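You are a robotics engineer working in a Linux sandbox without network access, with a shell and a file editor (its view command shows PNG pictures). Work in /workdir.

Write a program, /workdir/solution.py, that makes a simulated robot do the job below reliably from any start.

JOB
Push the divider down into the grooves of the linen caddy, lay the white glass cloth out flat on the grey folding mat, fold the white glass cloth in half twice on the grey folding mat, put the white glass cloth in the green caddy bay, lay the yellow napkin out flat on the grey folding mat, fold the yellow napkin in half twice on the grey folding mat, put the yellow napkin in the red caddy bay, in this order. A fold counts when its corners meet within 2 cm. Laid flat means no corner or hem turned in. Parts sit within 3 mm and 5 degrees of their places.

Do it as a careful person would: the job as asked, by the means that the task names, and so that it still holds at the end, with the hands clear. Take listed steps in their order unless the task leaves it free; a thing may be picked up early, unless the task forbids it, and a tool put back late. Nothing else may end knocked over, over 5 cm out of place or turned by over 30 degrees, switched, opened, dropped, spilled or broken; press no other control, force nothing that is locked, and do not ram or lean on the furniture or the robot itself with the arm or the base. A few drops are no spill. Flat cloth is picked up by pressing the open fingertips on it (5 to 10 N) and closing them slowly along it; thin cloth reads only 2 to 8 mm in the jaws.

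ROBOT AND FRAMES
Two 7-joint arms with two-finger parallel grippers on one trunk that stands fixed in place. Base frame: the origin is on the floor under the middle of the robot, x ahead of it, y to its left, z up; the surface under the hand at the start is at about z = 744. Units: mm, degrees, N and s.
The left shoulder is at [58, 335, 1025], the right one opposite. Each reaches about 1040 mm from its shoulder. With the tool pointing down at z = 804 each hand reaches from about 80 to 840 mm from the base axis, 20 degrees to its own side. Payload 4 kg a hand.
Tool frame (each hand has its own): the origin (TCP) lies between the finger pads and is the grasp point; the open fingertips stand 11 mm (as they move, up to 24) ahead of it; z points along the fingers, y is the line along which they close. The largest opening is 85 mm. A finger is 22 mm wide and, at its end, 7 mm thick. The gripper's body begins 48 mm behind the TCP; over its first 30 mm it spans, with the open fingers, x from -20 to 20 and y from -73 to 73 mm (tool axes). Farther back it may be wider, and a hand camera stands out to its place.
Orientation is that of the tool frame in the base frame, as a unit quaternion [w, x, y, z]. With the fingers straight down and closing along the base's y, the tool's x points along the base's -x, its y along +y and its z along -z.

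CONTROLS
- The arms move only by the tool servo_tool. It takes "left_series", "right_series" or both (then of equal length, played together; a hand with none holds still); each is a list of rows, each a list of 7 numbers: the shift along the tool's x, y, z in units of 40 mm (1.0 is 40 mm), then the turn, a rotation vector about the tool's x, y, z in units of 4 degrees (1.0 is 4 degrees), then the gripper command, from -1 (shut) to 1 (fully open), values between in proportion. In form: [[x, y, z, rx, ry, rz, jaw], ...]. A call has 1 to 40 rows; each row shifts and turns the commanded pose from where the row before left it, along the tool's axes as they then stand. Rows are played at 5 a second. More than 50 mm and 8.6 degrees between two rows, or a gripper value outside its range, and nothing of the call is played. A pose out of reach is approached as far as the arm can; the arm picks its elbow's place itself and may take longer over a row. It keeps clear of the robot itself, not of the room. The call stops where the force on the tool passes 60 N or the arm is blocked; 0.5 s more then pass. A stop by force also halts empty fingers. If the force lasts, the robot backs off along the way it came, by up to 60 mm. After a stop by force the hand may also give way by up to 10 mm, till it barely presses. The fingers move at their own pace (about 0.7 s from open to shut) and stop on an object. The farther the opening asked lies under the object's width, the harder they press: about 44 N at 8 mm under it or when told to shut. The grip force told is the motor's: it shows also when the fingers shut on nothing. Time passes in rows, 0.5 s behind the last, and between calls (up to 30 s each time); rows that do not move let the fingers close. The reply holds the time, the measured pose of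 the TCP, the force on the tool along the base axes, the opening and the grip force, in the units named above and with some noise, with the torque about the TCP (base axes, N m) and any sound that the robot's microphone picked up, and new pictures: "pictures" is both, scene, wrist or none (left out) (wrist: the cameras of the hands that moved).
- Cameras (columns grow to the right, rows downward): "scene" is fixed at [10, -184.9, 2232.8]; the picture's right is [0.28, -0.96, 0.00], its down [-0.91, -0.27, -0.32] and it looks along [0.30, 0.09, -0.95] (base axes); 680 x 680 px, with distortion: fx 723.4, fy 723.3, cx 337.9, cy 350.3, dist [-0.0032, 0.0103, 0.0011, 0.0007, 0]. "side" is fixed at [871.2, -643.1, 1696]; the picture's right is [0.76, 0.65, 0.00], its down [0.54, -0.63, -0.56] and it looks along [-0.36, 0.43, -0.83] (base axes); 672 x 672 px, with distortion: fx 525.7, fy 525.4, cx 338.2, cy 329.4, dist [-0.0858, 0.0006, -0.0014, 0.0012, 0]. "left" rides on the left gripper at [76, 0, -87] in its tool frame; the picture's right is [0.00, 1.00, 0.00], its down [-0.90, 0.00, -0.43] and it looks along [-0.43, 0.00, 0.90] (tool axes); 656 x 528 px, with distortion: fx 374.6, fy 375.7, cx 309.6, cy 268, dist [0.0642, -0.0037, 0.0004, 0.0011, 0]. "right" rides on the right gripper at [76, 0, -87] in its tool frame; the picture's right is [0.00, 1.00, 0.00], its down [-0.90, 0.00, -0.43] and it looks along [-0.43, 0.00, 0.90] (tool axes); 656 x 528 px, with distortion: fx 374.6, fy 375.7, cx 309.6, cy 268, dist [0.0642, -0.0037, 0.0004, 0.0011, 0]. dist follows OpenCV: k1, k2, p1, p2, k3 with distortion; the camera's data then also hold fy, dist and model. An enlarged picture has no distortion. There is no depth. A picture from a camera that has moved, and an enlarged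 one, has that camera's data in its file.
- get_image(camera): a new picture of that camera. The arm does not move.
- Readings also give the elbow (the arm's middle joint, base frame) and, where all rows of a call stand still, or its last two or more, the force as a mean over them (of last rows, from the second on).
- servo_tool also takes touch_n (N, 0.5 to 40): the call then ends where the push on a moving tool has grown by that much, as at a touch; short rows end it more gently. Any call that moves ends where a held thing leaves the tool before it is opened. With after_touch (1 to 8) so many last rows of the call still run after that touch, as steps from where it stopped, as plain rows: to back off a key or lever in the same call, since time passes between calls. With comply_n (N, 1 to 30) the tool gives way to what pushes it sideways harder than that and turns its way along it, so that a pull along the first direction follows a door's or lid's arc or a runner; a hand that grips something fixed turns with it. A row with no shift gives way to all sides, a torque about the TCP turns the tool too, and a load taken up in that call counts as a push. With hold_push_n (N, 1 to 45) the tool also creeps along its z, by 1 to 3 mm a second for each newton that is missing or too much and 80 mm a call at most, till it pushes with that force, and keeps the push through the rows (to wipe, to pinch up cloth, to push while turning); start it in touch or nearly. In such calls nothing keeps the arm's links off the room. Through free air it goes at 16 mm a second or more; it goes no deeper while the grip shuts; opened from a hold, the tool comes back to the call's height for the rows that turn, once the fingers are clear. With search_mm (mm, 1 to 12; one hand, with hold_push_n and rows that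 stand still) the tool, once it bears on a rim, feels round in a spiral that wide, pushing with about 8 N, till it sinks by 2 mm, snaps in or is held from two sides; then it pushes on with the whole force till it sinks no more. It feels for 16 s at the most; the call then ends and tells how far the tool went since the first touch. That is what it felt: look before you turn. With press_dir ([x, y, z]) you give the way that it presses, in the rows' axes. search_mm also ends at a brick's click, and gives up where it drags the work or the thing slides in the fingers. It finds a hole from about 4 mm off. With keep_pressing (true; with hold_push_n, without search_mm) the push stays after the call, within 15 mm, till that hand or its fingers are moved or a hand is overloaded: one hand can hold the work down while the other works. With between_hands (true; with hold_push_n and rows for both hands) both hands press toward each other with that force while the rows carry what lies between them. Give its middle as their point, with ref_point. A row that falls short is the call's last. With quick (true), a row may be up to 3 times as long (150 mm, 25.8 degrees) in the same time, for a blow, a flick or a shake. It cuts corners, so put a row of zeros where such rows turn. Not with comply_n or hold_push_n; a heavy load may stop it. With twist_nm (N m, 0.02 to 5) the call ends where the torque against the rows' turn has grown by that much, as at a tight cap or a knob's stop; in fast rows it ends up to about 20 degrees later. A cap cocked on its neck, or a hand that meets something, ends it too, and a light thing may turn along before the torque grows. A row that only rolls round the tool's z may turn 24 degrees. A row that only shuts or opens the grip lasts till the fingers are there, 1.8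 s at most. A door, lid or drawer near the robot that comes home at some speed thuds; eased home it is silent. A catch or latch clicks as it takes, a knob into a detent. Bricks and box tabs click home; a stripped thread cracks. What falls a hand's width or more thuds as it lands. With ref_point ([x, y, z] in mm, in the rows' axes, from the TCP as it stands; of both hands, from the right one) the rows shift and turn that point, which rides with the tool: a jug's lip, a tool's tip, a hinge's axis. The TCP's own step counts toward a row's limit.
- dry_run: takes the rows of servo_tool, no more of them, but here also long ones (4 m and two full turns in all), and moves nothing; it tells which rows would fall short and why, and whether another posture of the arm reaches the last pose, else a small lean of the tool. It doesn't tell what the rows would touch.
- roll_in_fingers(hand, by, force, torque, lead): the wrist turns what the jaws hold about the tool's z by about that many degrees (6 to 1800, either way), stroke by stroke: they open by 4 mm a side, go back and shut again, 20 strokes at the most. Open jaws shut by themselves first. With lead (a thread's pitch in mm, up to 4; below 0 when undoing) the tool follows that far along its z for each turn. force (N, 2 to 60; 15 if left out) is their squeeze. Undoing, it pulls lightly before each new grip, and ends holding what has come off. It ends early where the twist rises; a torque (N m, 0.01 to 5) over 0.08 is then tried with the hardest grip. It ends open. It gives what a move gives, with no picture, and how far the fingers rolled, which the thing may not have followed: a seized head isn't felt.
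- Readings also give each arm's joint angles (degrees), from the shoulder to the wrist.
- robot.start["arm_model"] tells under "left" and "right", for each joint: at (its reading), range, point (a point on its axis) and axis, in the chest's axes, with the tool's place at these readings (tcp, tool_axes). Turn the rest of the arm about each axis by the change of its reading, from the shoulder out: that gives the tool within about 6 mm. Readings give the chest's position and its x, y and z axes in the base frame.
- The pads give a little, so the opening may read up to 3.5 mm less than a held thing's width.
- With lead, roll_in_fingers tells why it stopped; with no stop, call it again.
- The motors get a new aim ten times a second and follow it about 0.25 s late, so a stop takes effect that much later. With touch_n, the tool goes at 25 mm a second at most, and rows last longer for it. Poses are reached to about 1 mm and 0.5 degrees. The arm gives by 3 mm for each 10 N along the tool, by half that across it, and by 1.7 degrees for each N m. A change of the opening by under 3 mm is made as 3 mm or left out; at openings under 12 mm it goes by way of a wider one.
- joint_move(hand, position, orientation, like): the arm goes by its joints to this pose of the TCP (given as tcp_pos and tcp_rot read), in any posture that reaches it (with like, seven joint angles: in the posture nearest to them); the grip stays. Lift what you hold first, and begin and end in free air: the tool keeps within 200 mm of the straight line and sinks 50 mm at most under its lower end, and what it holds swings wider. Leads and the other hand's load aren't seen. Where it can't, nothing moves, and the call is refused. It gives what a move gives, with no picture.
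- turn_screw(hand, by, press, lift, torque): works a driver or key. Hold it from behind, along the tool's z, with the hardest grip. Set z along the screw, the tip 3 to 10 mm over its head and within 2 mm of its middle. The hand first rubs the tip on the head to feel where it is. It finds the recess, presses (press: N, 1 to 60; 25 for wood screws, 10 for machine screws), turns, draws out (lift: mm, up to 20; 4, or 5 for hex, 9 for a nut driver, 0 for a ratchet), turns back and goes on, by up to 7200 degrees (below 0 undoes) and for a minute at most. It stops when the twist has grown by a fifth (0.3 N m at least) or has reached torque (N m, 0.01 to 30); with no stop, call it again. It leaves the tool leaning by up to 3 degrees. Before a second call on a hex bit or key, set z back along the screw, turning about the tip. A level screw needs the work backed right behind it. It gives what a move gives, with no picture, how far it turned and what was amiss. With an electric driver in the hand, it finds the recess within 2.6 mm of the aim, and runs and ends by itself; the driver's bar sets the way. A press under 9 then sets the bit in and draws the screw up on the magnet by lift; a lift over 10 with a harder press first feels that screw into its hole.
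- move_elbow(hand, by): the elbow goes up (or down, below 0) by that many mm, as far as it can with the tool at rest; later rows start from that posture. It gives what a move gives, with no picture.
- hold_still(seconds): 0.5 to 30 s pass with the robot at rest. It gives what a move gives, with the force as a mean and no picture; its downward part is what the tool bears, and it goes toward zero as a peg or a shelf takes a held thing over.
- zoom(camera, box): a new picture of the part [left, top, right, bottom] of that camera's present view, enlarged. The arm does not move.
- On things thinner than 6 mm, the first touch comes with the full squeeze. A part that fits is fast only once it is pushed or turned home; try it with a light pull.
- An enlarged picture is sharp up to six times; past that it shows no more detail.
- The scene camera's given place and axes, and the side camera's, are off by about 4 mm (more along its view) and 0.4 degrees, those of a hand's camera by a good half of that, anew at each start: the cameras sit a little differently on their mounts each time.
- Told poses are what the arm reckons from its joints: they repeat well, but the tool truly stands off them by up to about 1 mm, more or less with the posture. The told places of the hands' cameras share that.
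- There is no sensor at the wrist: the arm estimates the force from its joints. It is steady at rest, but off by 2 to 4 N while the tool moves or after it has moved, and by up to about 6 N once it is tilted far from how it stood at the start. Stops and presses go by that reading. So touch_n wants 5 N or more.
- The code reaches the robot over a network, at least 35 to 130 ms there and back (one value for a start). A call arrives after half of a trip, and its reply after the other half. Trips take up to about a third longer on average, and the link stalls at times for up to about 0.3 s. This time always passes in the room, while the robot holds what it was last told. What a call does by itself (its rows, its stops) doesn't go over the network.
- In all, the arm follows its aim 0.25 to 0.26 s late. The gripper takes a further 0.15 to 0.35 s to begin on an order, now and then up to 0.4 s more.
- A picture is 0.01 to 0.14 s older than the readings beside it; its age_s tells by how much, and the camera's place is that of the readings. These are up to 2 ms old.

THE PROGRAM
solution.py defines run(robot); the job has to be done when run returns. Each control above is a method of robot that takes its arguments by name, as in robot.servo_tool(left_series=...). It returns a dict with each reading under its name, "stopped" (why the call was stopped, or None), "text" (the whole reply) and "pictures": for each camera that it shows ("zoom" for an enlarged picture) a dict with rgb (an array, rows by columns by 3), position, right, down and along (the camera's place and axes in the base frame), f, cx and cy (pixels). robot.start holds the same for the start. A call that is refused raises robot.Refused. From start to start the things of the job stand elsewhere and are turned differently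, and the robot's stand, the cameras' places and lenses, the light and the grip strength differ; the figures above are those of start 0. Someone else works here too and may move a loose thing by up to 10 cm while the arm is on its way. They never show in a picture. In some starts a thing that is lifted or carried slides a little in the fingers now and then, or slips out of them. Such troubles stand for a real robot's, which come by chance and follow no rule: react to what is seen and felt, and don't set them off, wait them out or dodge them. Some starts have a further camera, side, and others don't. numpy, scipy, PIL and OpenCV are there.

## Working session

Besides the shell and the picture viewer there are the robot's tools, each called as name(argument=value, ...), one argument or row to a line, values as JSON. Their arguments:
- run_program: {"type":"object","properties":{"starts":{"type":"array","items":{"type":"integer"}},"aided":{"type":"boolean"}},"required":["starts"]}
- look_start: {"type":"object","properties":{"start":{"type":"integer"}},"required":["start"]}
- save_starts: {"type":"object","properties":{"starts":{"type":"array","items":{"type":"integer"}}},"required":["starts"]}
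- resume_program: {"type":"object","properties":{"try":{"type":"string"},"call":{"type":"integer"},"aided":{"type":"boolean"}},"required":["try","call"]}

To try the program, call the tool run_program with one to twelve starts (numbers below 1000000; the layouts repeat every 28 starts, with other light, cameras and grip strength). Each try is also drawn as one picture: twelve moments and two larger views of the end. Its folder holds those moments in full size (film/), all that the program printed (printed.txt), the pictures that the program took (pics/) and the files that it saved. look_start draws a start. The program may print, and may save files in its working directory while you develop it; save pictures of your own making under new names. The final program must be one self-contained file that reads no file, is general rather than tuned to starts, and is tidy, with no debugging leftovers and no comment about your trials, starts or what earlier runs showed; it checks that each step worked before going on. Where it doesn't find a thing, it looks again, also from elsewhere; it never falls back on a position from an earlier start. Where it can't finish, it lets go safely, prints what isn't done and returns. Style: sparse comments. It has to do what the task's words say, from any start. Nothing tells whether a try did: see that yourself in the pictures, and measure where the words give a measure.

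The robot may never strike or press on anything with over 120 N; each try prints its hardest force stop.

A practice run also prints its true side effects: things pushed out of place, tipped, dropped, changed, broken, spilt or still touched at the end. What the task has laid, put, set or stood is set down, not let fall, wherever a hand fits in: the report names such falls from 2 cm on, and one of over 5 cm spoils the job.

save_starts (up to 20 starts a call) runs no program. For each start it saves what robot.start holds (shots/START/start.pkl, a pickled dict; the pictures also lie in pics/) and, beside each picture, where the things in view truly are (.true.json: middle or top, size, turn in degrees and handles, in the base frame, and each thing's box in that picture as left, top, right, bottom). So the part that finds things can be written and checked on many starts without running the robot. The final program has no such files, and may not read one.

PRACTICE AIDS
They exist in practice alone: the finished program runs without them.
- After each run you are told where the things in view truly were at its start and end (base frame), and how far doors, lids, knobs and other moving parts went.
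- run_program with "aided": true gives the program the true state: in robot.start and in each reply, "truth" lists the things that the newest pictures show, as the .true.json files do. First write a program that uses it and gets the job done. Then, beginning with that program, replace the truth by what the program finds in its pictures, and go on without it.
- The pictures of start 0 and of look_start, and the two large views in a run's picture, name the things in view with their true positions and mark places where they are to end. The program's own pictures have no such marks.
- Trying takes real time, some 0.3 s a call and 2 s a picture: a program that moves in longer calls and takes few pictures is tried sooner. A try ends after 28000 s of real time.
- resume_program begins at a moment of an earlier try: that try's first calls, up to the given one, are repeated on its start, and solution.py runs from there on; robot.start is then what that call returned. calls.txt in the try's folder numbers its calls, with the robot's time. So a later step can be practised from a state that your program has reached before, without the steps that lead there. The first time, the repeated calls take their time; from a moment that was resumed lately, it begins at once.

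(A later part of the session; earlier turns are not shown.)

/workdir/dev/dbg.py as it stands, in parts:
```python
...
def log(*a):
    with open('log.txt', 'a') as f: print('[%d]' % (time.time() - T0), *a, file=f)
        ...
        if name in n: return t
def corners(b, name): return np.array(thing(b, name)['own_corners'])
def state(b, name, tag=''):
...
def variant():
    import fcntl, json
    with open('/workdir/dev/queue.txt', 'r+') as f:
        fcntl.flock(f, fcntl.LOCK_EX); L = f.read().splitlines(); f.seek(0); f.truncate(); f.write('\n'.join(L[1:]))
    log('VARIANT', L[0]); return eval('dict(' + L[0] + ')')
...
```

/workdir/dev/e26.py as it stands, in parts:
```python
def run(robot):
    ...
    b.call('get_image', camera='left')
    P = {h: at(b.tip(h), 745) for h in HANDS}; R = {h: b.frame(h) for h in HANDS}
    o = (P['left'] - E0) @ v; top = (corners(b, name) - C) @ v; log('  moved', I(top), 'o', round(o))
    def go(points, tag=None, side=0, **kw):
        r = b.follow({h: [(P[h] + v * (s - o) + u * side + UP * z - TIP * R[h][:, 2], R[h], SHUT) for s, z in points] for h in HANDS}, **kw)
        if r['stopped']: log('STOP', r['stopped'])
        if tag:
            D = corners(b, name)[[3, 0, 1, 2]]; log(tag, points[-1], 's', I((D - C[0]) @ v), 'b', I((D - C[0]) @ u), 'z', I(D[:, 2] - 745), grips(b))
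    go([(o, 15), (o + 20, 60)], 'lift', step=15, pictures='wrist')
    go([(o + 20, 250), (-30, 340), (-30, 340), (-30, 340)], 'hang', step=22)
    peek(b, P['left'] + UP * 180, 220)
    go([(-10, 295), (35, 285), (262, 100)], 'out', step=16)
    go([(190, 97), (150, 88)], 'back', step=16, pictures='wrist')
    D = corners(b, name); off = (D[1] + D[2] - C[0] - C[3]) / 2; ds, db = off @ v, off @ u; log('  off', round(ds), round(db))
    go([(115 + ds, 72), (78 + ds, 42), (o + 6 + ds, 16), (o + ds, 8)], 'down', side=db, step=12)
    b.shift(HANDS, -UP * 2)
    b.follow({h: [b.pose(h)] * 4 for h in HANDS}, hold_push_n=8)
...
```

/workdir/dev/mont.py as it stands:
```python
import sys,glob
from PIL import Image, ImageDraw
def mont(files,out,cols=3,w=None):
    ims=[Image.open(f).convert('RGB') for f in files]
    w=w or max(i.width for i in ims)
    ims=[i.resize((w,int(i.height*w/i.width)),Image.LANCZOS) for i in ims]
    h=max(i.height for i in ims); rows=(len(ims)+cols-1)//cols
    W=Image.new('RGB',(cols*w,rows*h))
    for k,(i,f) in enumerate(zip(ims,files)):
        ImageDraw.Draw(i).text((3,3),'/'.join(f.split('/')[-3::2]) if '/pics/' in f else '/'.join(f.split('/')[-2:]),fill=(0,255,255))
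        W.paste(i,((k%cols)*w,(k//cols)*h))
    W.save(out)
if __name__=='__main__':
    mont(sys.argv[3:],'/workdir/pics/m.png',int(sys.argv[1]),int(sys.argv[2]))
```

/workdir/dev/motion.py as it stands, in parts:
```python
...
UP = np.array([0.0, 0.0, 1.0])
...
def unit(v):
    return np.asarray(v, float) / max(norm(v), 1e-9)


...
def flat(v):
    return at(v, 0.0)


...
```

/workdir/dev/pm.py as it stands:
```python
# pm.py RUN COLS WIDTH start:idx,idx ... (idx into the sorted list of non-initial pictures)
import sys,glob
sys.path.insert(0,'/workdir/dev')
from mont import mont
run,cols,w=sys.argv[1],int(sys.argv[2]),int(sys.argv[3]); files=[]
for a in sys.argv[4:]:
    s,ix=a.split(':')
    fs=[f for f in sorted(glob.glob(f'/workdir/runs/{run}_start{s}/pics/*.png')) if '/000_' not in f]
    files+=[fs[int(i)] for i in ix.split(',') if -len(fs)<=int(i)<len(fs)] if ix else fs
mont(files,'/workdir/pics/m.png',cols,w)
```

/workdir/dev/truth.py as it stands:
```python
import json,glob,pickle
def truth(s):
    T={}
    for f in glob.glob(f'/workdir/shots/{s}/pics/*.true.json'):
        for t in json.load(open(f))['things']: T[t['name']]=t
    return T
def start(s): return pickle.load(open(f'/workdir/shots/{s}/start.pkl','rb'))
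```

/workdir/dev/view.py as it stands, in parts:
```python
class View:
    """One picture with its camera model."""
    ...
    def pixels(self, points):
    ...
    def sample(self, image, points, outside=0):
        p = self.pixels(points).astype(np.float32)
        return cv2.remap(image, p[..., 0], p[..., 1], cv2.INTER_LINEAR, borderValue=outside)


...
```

run_program(
  starts=[11,39,67,95,123,151],
  aided=true,
)

```text
start 11: the program ran to its end; ended at 89 s after 31 calls; force stops 0; side effects: none; picture: runs/032_start11/film.png
truly, at the start (base frame, mm): linen caddy middle [528.0, -486.0, 761.0], turned -80.0 degrees; divider middle [715.0, -19.0, 781.0], turned -75.0 degrees; white glass cloth middle [453.0, 321.0, 741.0], its own corners [[297.0, 499.0, 741.0], [320.0, 139.0, 741.0], [600.0, 148.0, 741.0], [576.0, 509.0, 741.0]], 100% lying open; grey folding mat top [485.0, -95.0, 744.0], turned -90.0 degrees; green caddy bay top [429.0, -503.0, 747.0], turned -80.0 degrees; yellow napkin middle [661.0, 326.0, 740.0], its own corners [[515.0, 493.0, 741.0], [495.0, 192.0, 741.0], [798.0, 166.0, 741.0], [817.0, 468.0, 742.0]], 100% lying open; red caddy bay top [626.0, -469.0, 747.0], turned -80.0 degrees; slotted rest middle [715.0, -19.0, 752.0], turned -75.0 degrees
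truly, at the end (base frame, mm): linen caddy middle [528.0, -486.0, 761.0], turned -80.0 degrees; divider middle [715.0, -19.0, 781.0], turned -75.0 degrees; white glass cloth middle [417.0, 14.0, 753.0], its own corners [[390.0, 34.0, 751.0], [406.0, 116.0, 745.0], [498.0, 118.0, 745.0], [454.0, 86.0, 746.0]], 31% lying open; grey folding mat top [485.0, -95.0, 744.0], turned -90.0 degrees; green caddy bay top [429.0, -503.0, 747.0], turned -80.0 degrees; yellow napkin middle [661.0, 326.0, 740.0], its own corners [[515.0, 493.0, 741.0], [495.0, 191.0, 741.0], [798.0, 166.0, 741.0], [817.0, 468.0, 742.0]], 100% lying open; red caddy bay top [626.0, -469.0, 747.0], turned -80.0 degrees; slotted rest middle [715.0, -19.0, 752.0], turned -75.0 degrees

start 39: the program ran to its end; ended at 87 s after 31 calls; force stops 0; side effects: none; picture: runs/032_start39/film.png
truly, at the start (base frame, mm): linen caddy middle [528.0, -486.0, 761.0], turned -80.0 degrees; divider middle [715.0, -19.0, 781.0], turned -75.0 degrees; white glass cloth middle [453.0, 321.0, 741.0], its own corners [[297.0, 499.0, 741.0], [320.0, 139.0, 741.0], [600.0, 148.0, 741.0], [576.0, 509.0, 741.0]], 100% lying open; grey folding mat top [485.0, -95.0, 744.0], turned -90.0 degrees; green caddy bay top [429.0, -503.0, 747.0], turned -80.0 degrees; yellow napkin middle [661.0, 326.0, 740.0], its own corners [[515.0, 493.0, 741.0], [495.0, 192.0, 741.0], [798.0, 166.0, 741.0], [817.0, 468.0, 742.0]], 100% lying open; red caddy bay top [626.0, -469.0, 747.0], turned -80.0 degrees; slotted rest middle [715.0, -19.0, 752.0], turned -75.0 degrees
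truly, at the end (base frame, mm): linen caddy middle [528.0, -486.0, 761.0], turned -80.0 degrees; divider middle [715.0, -19.0, 781.0], turned -75.0 degrees; white glass cloth middle [414.0, 21.0, 754.0], its own corners [[412.0, 36.0, 760.0], [384.0, 118.0, 745.0], [506.0, 118.0, 745.0], [442.0, 94.0, 747.0]], 31% lying open; grey folding mat top [485.0, -95.0, 744.0], turned -90.0 degrees; green caddy bay top [429.0, -503.0, 747.0], turned -80.0 degrees; yellow napkin middle [661.0, 326.0, 740.0], its own corners [[515.0, 493.0, 741.0], [495.0, 191.0, 741.0], [798.0, 166.0, 741.0], [817.0, 468.0, 742.0]], 100% lying open; red caddy bay top [626.0, -469.0, 747.0], turned -80.0 degrees; slotted rest middle [715.0, -19.0, 752.0], turned -75.0 degrees

start 67: the program ran to its end; ended at 100 s after 31 calls; force stops 0; side effects: none; picture: runs/032_start67/film.png
truly, at the start (base frame, mm): linen caddy middle [528.0, -486.0, 761.0], turned -80.0 degrees; divider middle [715.0, -19.0, 781.0], turned -75.0 degrees; white glass cloth middle [453.0, 321.0, 741.0], its own corners [[297.0, 499.0, 741.0], [320.0, 139.0, 741.0], [600.0, 148.0, 741.0], [576.0, 509.0, 741.0]], 100% lying open; grey folding mat top [485.0, -95.0, 744.0], turned -90.0 degrees; green caddy bay top [429.0, -503.0, 747.0], turned -80.0 degrees; yellow napkin middle [661.0, 326.0, 740.0], its own corners [[515.0, 493.0, 741.0], [495.0, 192.0, 741.0], [798.0, 166.0, 741.0], [817.0, 468.0, 742.0]], 100% lying open; red caddy bay top [626.0, -469.0, 747.0], turned -80.0 degrees; slotted rest middle [715.0, -19.0, 752.0], turned -75.0 degrees
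truly, at the end (base frame, mm): linen caddy middle [528.0, -486.0, 761.0], turned -80.0 degrees; divider middle [715.0, -19.0, 781.0], turned -75.0 degrees; white glass cloth middle [406.0, 13.0, 754.0], its own corners [[391.0, 30.0, 762.0], [378.0, 101.0, 745.0], [496.0, 114.0, 745.0], [440.0, 69.0, 746.0]], 30% lying open; grey folding mat top [485.0, -95.0, 744.0], turned -90.0 degrees; green caddy bay top [429.0, -503.0, 747.0], turned -80.0 degrees; yellow napkin middle [661.0, 326.0, 740.0], its own corners [[515.0, 493.0, 741.0], [495.0, 191.0, 741.0], [798.0, 166.0, 741.0], [817.0, 468.0, 742.0]], 100% lying open; red caddy bay top [626.0, -469.0, 747.0], turned -80.0 degrees; slotted rest middle [715.0, -19.0, 752.0], turned -75.0 degrees

start 95: the program ran to its end; ended at 96 s after 36 calls; force stops 0; side effects: none; picture: runs/032_start95/film.png
truly, at the start (base frame, mm): linen caddy middle [528.0, -486.0, 761.0], turned -80.0 degrees; divider middle [715.0, -19.0, 781.0], turned -75.0 degrees; white glass cloth middle [453.0, 321.0, 741.0], its own corners [[297.0, 499.0, 741.0], [320.0, 139.0, 741.0], [600.0, 148.0, 741.0], [576.0, 509.0, 741.0]], 100% lying open; grey folding mat top [485.0, -95.0, 744.0], turned -90.0 degrees; green caddy bay top [429.0, -503.0, 747.0], turned -80.0 degrees; yellow napkin middle [661.0, 326.0, 740.0], its own corners [[515.0, 493.0, 741.0], [495.0, 192.0, 741.0], [798.0, 166.0, 741.0], [817.0, 468.0, 742.0]], 100% lying open; red caddy bay top [626.0, -469.0, 747.0], turned -80.0 degrees; slotted rest middle [715.0, -19.0, 752.0], turned -75.0 degrees
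truly, at the end (base frame, mm): linen caddy middle [528.0, -486.0, 761.0], turned -80.0 degrees; divider middle [715.0, -19.0, 781.0], turned -75.0 degrees; white glass cloth middle [437.0, 19.0, 750.0], its own corners [[491.0, 77.0, 747.0], [466.0, 120.0, 745.0], [503.0, 113.0, 745.0], [480.0, 98.0, 747.0]], 29% lying open; grey folding mat top [485.0, -95.0, 744.0], turned -90.0 degrees; green caddy bay top [429.0, -503.0, 747.0], turned -80.0 degrees; yellow napkin middle [661.0, 326.0, 740.0], its own corners [[515.0, 493.0, 741.0], [495.0, 192.0, 741.0], [798.0, 166.0, 741.0], [817.0, 468.0, 742.0]], 100% lying open; red caddy bay top [626.0, -469.0, 747.0], turned -80.0 degrees; slotted rest middle [715.0, -19.0, 752.0], turned -75.0 degrees

start 123: the program ran to its end; ended at 90 s after 36 calls; force stops 0; side effects: none; picture: runs/032_start123/film.png
truly, at the start (base frame, mm): linen caddy middle [528.0, -486.0, 761.0], turned -80.0 degrees; divider middle [715.0, -19.0, 781.0], turned -75.0 degrees; white glass cloth middle [453.0, 321.0, 741.0], its own corners [[297.0, 499.0, 741.0], [320.0, 139.0, 741.0], [600.0, 148.0, 741.0], [576.0, 509.0, 741.0]], 100% lying open; grey folding mat top [485.0, -95.0, 744.0], turned -90.0 degrees; green caddy bay top [429.0, -503.0, 747.0], turned -80.0 degrees; yellow napkin middle [661.0, 326.0, 740.0], its own corners [[515.0, 493.0, 741.0], [495.0, 192.0, 741.0], [798.0, 166.0, 741.0], [817.0, 468.0, 742.0]], 100% lying open; red caddy bay top [626.0, -469.0, 747.0], turned -80.0 degrees; leaflet middle [864.0, -378.0, 873.0], turned -91.0 degrees; slotted rest middle [715.0, -19.0, 752.0], turned -75.0 degrees
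truly, at the end (base frame, mm): linen caddy middle [528.0, -486.0, 761.0], turned -80.0 degrees; divider middle [715.0, -19.0, 781.0], turned -75.0 degrees; white glass cloth middle [432.0, 35.0, 755.0], its own corners [[476.0, 77.0, 746.0], [436.0, 115.0, 745.0], [490.0, 167.0, 741.0], [459.0, 129.0, 745.0]], 31% lying open; grey folding mat top [485.0, -95.0, 744.0], turned -90.0 degrees; green caddy bay top [429.0, -503.0, 747.0], turned -80.0 degrees; yellow napkin middle [661.0, 326.0, 740.0], its own corners [[515.0, 493.0, 741.0], [495.0, 191.0, 741.0], [798.0, 166.0, 741.0], [817.0, 468.0, 742.0]], 100% lying open; red caddy bay top [626.0, -469.0, 747.0], turned -80.0 degrees; slotted rest middle [715.0, -19.0, 752.0], turned -75.0 degrees

start 151: the program ran to its end; ended at 102 s after 36 calls; force stops 0; side effects: none; picture: runs/032_start151/film.png
truly, at the start (base frame, mm): linen caddy middle [528.0, -486.0, 761.0], turned -80.0 degrees; divider middle [715.0, -19.0, 781.0], turned -75.0 degrees; white glass cloth middle [453.0, 321.0, 741.0], its own corners [[297.0, 499.0, 741.0], [320.0, 139.0, 741.0], [600.0, 148.0, 741.0], [576.0, 509.0, 741.0]], 100% lying open; grey folding mat top [485.0, -95.0, 744.0], turned -90.0 degrees; green caddy bay top [429.0, -503.0, 747.0], turned -80.0 degrees; yellow napkin middle [661.0, 326.0, 740.0], its own corners [[515.0, 493.0, 741.0], [495.0, 192.0, 741.0], [798.0, 166.0, 741.0], [817.0, 468.0, 742.0]], 100% lying open; red caddy bay top [626.0, -469.0, 747.0], turned -80.0 degrees; slotted rest middle [715.0, -19.0, 752.0], turned -75.0 degrees; leaflet middle [864.0, -378.0, 873.0], turned -91.0 degrees
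truly, at the end (base frame, mm): linen caddy middle [528.0, -486.0, 761.0], turned -80.0 degrees; divider middle [715.0, -19.0, 781.0], turned -75.0 degrees; white glass cloth middle [412.0, 17.0, 754.0], its own corners [[393.0, 43.0, 764.0], [389.0, 120.0, 745.0], [502.0, 114.0, 745.0], [446.0, 97.0, 747.0]], 30% lying open; grey folding mat top [485.0, -95.0, 744.0], turned -90.0 degrees; green caddy bay top [429.0, -503.0, 747.0], turned -80.0 degrees; yellow napkin middle [661.0, 326.0, 740.0], its own corners [[515.0, 493.0, 741.0], [495.0, 191.0, 741.0], [798.0, 166.0, 741.0], [817.0, 468.0, 742.0]], 100% lying open; red caddy bay top [626.0, -469.0, 747.0], turned -80.0 degrees; slotted rest middle [715.0, -19.0, 752.0], turned -75.0 degrees
```

```bash
cd /workdir; cat > dev/lg.sh <<'E'
#!/bin/bash
# lg.sh RUN [exclude-regex]
for d in /workdir/runs/$1_start*; do echo "== ${d##*_}"; grep -vE "${2:-^$}" $d/log.txt | cut -c1-220 | sed 's/^\[[0-9]*\] //'; done
E
chmod +x dev/lg.sh; dev/lg.sh 032 'hang \[|down \[|err|^\S+     '
```

```text
== start11
  pinch [(3.2, 3.5, 742), (3.2, 3.4, 742)] 758.0
gaps L d,l [2, 11] R [1, 11] 761.0
share 0
  pinch [(3.2, 7.1, 746), (4.9, 26.9, 746)] 763.0
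  moved [17, 0, -5, 31] o 42
lift (np.float64(62.45194432129819), 60) s [61, 26, 362, 367] b [0, -19, 0, 1] z [56, 24, 0, 2] [(2.7, 6.4), (4.3, 26.7)]
hang (-30, 340) s [-32, -65, -15, -59] b [2, -122, -52, 28] z [339, 282, 0, 14] [(2.7, 6.6), (4.3, 27.0)]
out (262, 100) s [262, 198, -31, -17] b [3, -36, -85, 9] z [99, 67, 0, 0] [(2.7, 5.8), (4.3, 26.5)]
back (150, 88) s [150, 101, -31, -17] b [1, -90, -85, 9] z [89, 22, 0, 0] [(2.7, 6.2), (4.3, 26.9)]
  off -29 -39
down (np.float64(13.026704219429359), 8) s [12, 35, -35, -16] b [-39, -117, -81, 10] z [8, 6, 0, 0] [(2.7, 6.8), (4.3, 26.6)]
FOLD2 top..bottom a [-7, -41, 34, 14] b [16, -59, -23, 66] spread 137 [1, 6, 0, 0] 778.0 0.31
== start123
  pinch [(2.8, 12.4, 742), (2.8, 12.5, 742)] 758.0
gaps L d,l [3, 11] R [3, 10] 761.0
share 0.25
slid L d,l [5, 13] R [3, 10] 761.0
  pinch [(7.6, 16.4, 747), (7.2, 14.8, 748)] 764.0
  moved [9, -7, -9, 20] o 37
lift (np.float64(56.71206081009716), 60) s [56, 7, 354, 357] b [1, -8, -4, 4] z [58, 46, 0, 3] [(3.2, 4.0), (2.8, 3.9)]
hang (-30, 340) s [-30, -98, -10, -83] b [2, -43, -45, 20] z [342, 305, 0, 19] [(3.2, 3.6), (2.8, 3.6)]
out (262, 100) s [260, 232, -10, -29] b [2, -11, -48, 27] z [101, 69, 4, 0] [(3.2, 3.9), (2.8, 3.7)]
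back (150, 88) s [149, 136, -9, -29] b [3, -25, -49, 26] z [89, 30, 7, 0] [(3.2, 4.4), (2.8, 3.8)]
  off -25 -14
down (np.float64(11.565783272726872), 8) s [10, 38, -11, -29] b [-12, -21, -50, 29] z [10, 1, 0, 0] [(3.2, 4.6), (2.8, 4.4)]
FOLD2 top..bottom a [-2, -42, 4, 40] b [2, -1, -27, 26] spread 87 [41, 11, 6, 18] 799.0 0.3
== start151
  pinch [(3.6, 2.0, 742), (4.1, 2.6, 742)] 758.0
gaps L d,l [3, 10] R [2, 10] 761.0
share 0.5
slid L d,l [4, 12] R [2, 10] 761.0
  pinch [(2.7, 10.0, 746), (4.8, 22.2, 746)] 764.0
  moved [6, -6, -14, 17] o 29
lift (np.float64(48.97674989119677), 60) s [49, 5, 356, 357] b [4, -23, -9, -1] z [56, 37, 0, 2] [(2.7, 9.8), (4.8, 22.4)]
hang (-30, 340) s [-31, -82, -21, -64] b [5, -93, -40, 24] z [339, 305, 0, 16] [(2.7, 9.6), (4.8, 22.1)]
out (262, 100) s [263, 208, -25, -15] b [7, -23, -79, 7] z [99, 86, 0, 0] [(2.7, 10.0), (4.8, 22.2)]
back (150, 88) s [149, 102, -25, -15] b [6, -85, -79, 7] z [87, 24, 0, 0] [(2.7, 9.3), (4.8, 21.8)]
  off -26 -38
down (np.float64(2.7752496751893787), 8) s [3, 21, -39, -11] b [-33, -102, -84, 16] z [7, 18, 0, 0] [(2.7, 9.4), (4.8, 22.2)]
FOLD2 top..bottom a [0, -39, 36, 3] b [14, -51, -36, 72] spread 131 [2, 19, 0, 0] 778.0 0.3
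== start39
  pinch [(2.7, 8.0, 741), (3.0, 3.3, 742)] 758.0
gaps L d,l [2, 10] R [2, 10] 762.0
share 0.25
  pinch [(2.3, 22.1, 746), (4.9, 22.0, 746)] 763.0
  moved [22, -2, -9, 26] o 35
lift (np.float64(55.39255852778257), 60) s [54, 20, 359, 362] b [-4, -43, -4, 2] z [62, 6, 0, 2] [(2.3, 22.6), (4.9, 22.8)]
hang (-30, 340) s [-31, -73, -18, -69] b [-3, -78, -52, 25] z [344, 274, 0, 17] [(2.3, 23.0), (4.9, 23.1)]
out (262, 100) s [262, 205, -30, -17] b [-2, -36, -85, 10] z [105, 67, 0, 0] [(2.3, 22.9), (4.9, 22.6)]
back (150, 88) s [149, 115, -28, -17] b [-2, -79, -87, 10] z [93, 19, 0, 0] [(2.3, 23.0), (4.9, 22.7)]
  off -28 -39
down (np.float64(7.721331882158289), 8) s [8, 36, -36, -13] b [-42, -95, -87, 18] z [12, 20, 0, 0] [(2.3, 22.4), (4.9, 22.3)]
FOLD2 top..bottom a [1, -48, 39, 8] b [6, -37, -44, 74] spread 126 [2, 15, 0, 0] 780.0 0.31
== start67
  pinch [(2.8, 7.9, 742), (2.8, 8.8, 742)] 758.0
gaps L d,l [3, 10] R [3, 10] 761.0
share 0.5
  pinch [(3.7, 7.4, 746), (4.7, 31.6, 746)] 765.0
  moved [8, -6, -20, 17] o 28
lift (np.float64(47.770058991101294), 60) s [47, 7, 356, 351] b [-1, -46, -6, 11] z [57, 0, 0, 2] [(2.8, 4.4), (4.3, 31.7)]
hang (-30, 340) s [-31, -71, -24, -63] b [1, -99, -53, 21] z [340, 281, 0, 14] [(2.8, 5.8), (4.3, 32.0)]
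out (262, 100) s [261, 200, -22, -17] b [2, -32, -103, -2] z [99, 75, 0, 0] [(2.8, 5.3), (4.3, 31.7)]
back (150, 88) s [149, 106, -22, -17] b [-1, -74, -103, -2] z [89, 23, 0, 0] [(2.8, 4.9), (4.3, 31.9)]
  off -24 -54
down (np.float64(3.4804954814275746), 8) s [2, 33, -33, -14] b [-53, -114, -103, 6] z [9, 16, 0, 0] [(2.8, 5.7), (4.3, 31.8)]
FOLD2 top..bottom a [-13, -38, 34, 17] b [11, -46, -41, 76] spread 136 [1, 17, 0, 0] 775.0 0.3
== start95
  pinch [(2.9, 10.4, 741), (2.9, 8.0, 741)] 758.0
gaps L d,l [3, 12] R [0, 10] 761.0
share 0
slid L d,l [2, 12] R [0, 10] 761.0
  pinch [(4.8, 9.8, 747), (4.8, 35.8, 746)] 762.0
  moved [33, 0, -4, 28] o 42
lift (np.float64(62.263533470905344), 60) s [62, 61, 359, 365] b [-1, 0, 0, 0] z [59, 48, 0, 2] [(3.6, 4.3), (4.3, 35.6)]
hang (-30, 340) s [-32, -32, -67, -52] b [0, 2, 7, 28] z [343, 331, 13, 16] [(3.6, 4.4), (4.3, 35.6)]
out (262, 100) s [260, 257, -26, -17] b [0, 1, -27, 10] z [103, 92, 0, 0] [(3.6, 4.7), (4.3, 35.3)]
back (150, 88) s [148, 147, -26, -17] b [0, 1, -27, 10] z [90, 79, 0, 0] [(3.6, 4.7), (4.3, 35.6)]
  off -28 -10
down (np.float64(14.611230687750346), 8) s [13, 16, -28, -17] b [-9, -8, -25, 10] z [12, 1, 0, 0] [(3.6, 4.9), (4.3, 35.3)]
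FOLD2 top..bottom a [-3, -26, 22, 6] b [-6, 0, -14, 20] spread 50 [2, 2, 0, 0] 768.0 0.29
```

```bash
cd /workdir; ls runs/032_start95/pics; python dev/pm.py 032 4 400 95:0,1,2,3,5,6,8,10 39:0,2,3,10
```

```text
000_left.json
000_left.png
000_right.json
000_right.png
000_scene.json
000_scene.png
000_side.json
000_side.png
028_left.json
028_left.png
028_right.json
028_right.png
033_left.json
033_left.png
034_left.json
034_left.png
034_right.json
034_right.png
037_zoom.json
037_zoom.png
040_left.json
040_left.png
040_right.json
040_right.png
046_left.json
046_left.png
046_right.json
046_right.png
050_right.json
050_right.png
```

View /workdir/pics/m.png

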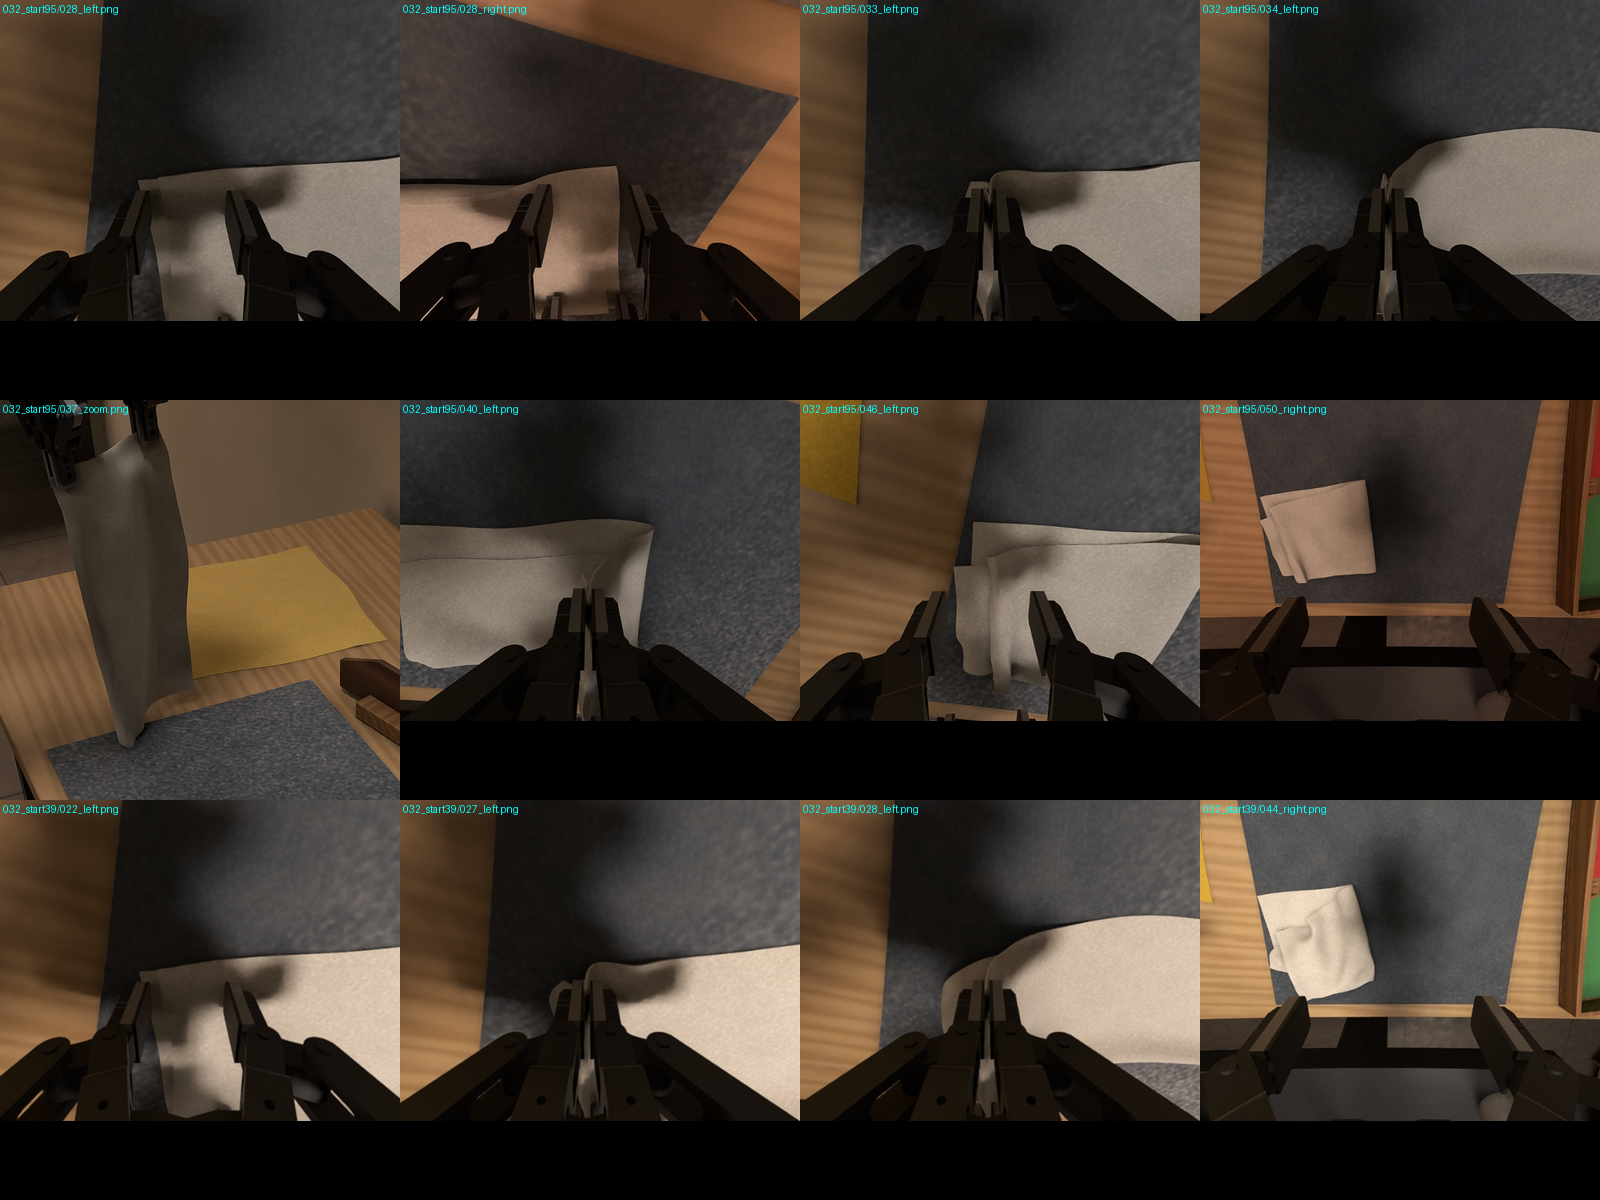

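```bash
cd /workdir
cat > dev/shape.py <<'E'
import sys; sys.path.insert(0,'/workdir/dev')
from truth import *
exec(open('/workdir/dev/motion.py').read()); exec(open('/workdir/dev/view.py').read())
from PIL import Image
tiles=[]
for name,key in (('white glass cloth','w'),('yellow napkin','y')):
    n=0
    for s in range(28):
        T=truth(s); st=start(s); C=np.array(T[name]['own_corners'])
        if C[:,2].min()<739 or C[:,2].max()>744: continue
        for cam in ('left','side','scene'):
            if cam not in st['pictures']: continue
            v=View(st['pictures'][cam]); px=v.pixels(C); h,w=v.rgb.shape[:2]
            if cam=='left' and px.min()>10 and px[:,0].max()<w-10 and px[:,1].max()<h-120:
                c=C.mean(0); ex=unit(flat(C[1]+C[2]-C[0]-C[3])); ey=np.cross(UP,ex)
                a=np.arange(-210,210.); G=c+ex*a[None,:,None]-ey*a[:,None,None]
                im=v.sample(v.rgb,G).copy()
                P=np.c_[(C-c)@ex+210,-(C-c)@ey+210]
                cv2.polylines(im,[np.round(P*16).astype(np.int32)],True,(255,0,0),1,cv2.LINE_AA,4)
                for i,p in enumerate(P): cv2.putText(im,str(i),(int(p[0])-4,int(p[1])+4),0,.5,(0,0,255),2)
                cv2.putText(im,str(s),(200,210),0,.7,(0,0,255),2)
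                if n<3: tiles.append(im); n+=1; print(name,s,np.round(P-210).tolist())
print(len(tiles))
while len(tiles)<6: tiles.append(np.zeros_like(tiles[0]))
Image.fromarray(np.vstack([np.hstack(tiles[:3]),np.hstack(tiles[3:6])])).save('/workdir/pics/m.png')
E
python dev/shape.py
```

```text
yellow napkin 13 [[-154.0, 152.0], [147.0, 152.0], [155.0, -152.0], [-148.0, -152.0]]
yellow napkin 23 [[-154.0, 152.0], [148.0, 152.0], [154.0, -152.0], [-148.0, -152.0]]
2
```

View /workdir/pics/m.png

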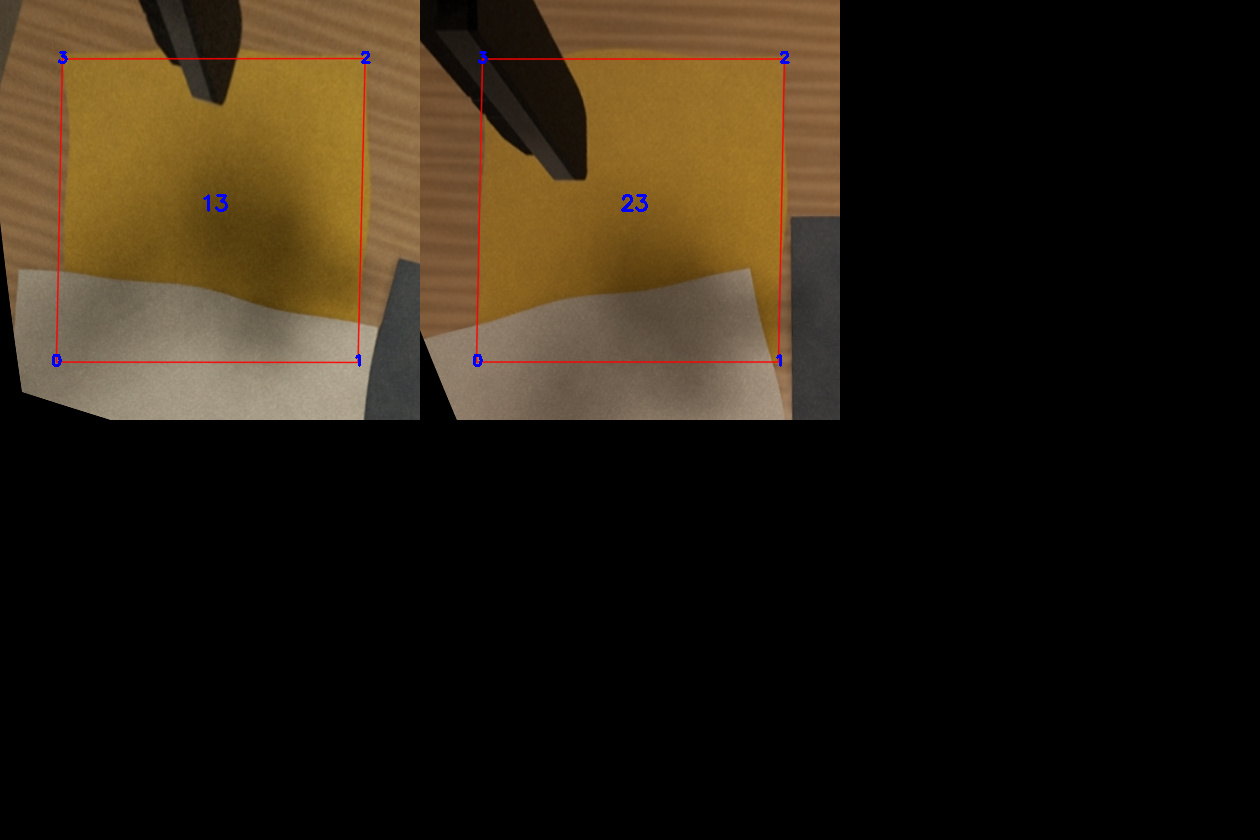

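```bash
cd /workdir; cat > dev/shape.py <<'E'
import sys; sys.path.insert(0,'/workdir/dev')
from truth import *
exec(open('/workdir/dev/motion.py').read()); exec(open('/workdir/dev/view.py').read())
np.set_printoptions(linewidth=200,precision=1,suppress=True)
ts=np.linspace(.03,.97,17)
for name in ('white glass cloth','yellow napkin'):
    prof={i:[] for i in range(4)}
    for s in range(28):
        T=truth(s); st=start(s); C=np.array(T[name]['own_corners'])
        for cam in ('left','side','scene'):
            if cam not in st['pictures']: continue
            v=View(st['pictures'][cam]); L=np.log(v.rgb.astype(np.float32)+4)
            f=L[...,2]-L[...,0] if name[0]=='w' else L[...,1]-L[...,2]
            for i in range(4):
                p,q=C[i],C[(i+1)%4]
                if min(p[2],q[2])<739: continue
                out=np.cross(unit(q-p),UP); r=np.arange(-45,45,.5)
                G=p+(q-p)*ts[:,None,None]+out*r[None,:,None]; px=v.pixels(G)
                if px.min()<2 or px[...,0].max()>v.rgb.shape[1]-2 or px[...,1].max()>v.rgb.shape[0]-2: continue
                g=sum(v.sample(f,G+unit(q-p)*k) for k in (-4,-2,0,2,4))/5
                d=-ndimage.gaussian_filter1d(g,4,axis=1,order=1); e=r[d.argmax(1)]
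                e=e-np.interp(ts,[ts[0],ts[-1]],[e[0],e[-1]])
                if np.abs(np.diff(e,2)).max()<7: prof[i].append(e)
    print(name)
    for i in range(4):
        P=np.array(prof[i]); print(' edge',i,(i+1)%4,len(P),np.median(P,0) if len(P) else None)
E
python dev/shape.py
```

```text
white glass cloth
 edge 0 1 8 [  0.   -1.3  -3.9  -7.2  -9.6 -10.3  -9.5  -8.5  -7.6  -7.   -7.4  -6.7  -4.7  -1.5   0.5   1.3   0. ]
 edge 1 2 10 [ 0.  -0.6 -0.8 -0.3  0.8  2.4  4.3  5.8  6.2  6.3  5.6  4.   2.3  1.   0.4  0.1  0. ]
 edge 2 3 22 [ 0.   0.5  0.4 -0.1 -0.   1.7  4.8  7.9  9.6  9.8  8.   5.9  4.4  4.2  3.7  2.5  0. ]
 edge 3 0 18 [ 0.  -1.9 -3.8 -5.3 -5.5 -4.1 -3.9 -3.5 -3.  -2.9 -3.4 -3.9 -4.2 -4.  -3.  -1.5  0. ]
yellow napkin
 edge 0 1 5 [ 0.  -1.6 -2.4 -2.9 -3.2 -4.9 -6.3 -7.8 -8.8 -8.7 -6.7 -4.  -1.1  0.4  0.9  0.1  0. ]
 edge 1 2 17 [ 0.  -1.  -1.2 -1.5 -0.4  0.9  2.8  4.3  5.8  5.9  5.2  3.7  1.8  0.5 -0.2 -0.1  0. ]
 edge 2 3 25 [ 0.  -0.1 -0.5 -1.  -0.2  2.   3.9  5.6  7.8  7.6  6.   3.8  1.6  0.7  0.6  0.   0. ]
 edge 3 0 2 [ 0.  -3.1 -4.7 -7.1 -7.7 -7.8 -5.9 -4.3 -4.6 -4.5 -4.1 -4.7 -4.8 -3.2 -2.5 -0.1  0. ]
```

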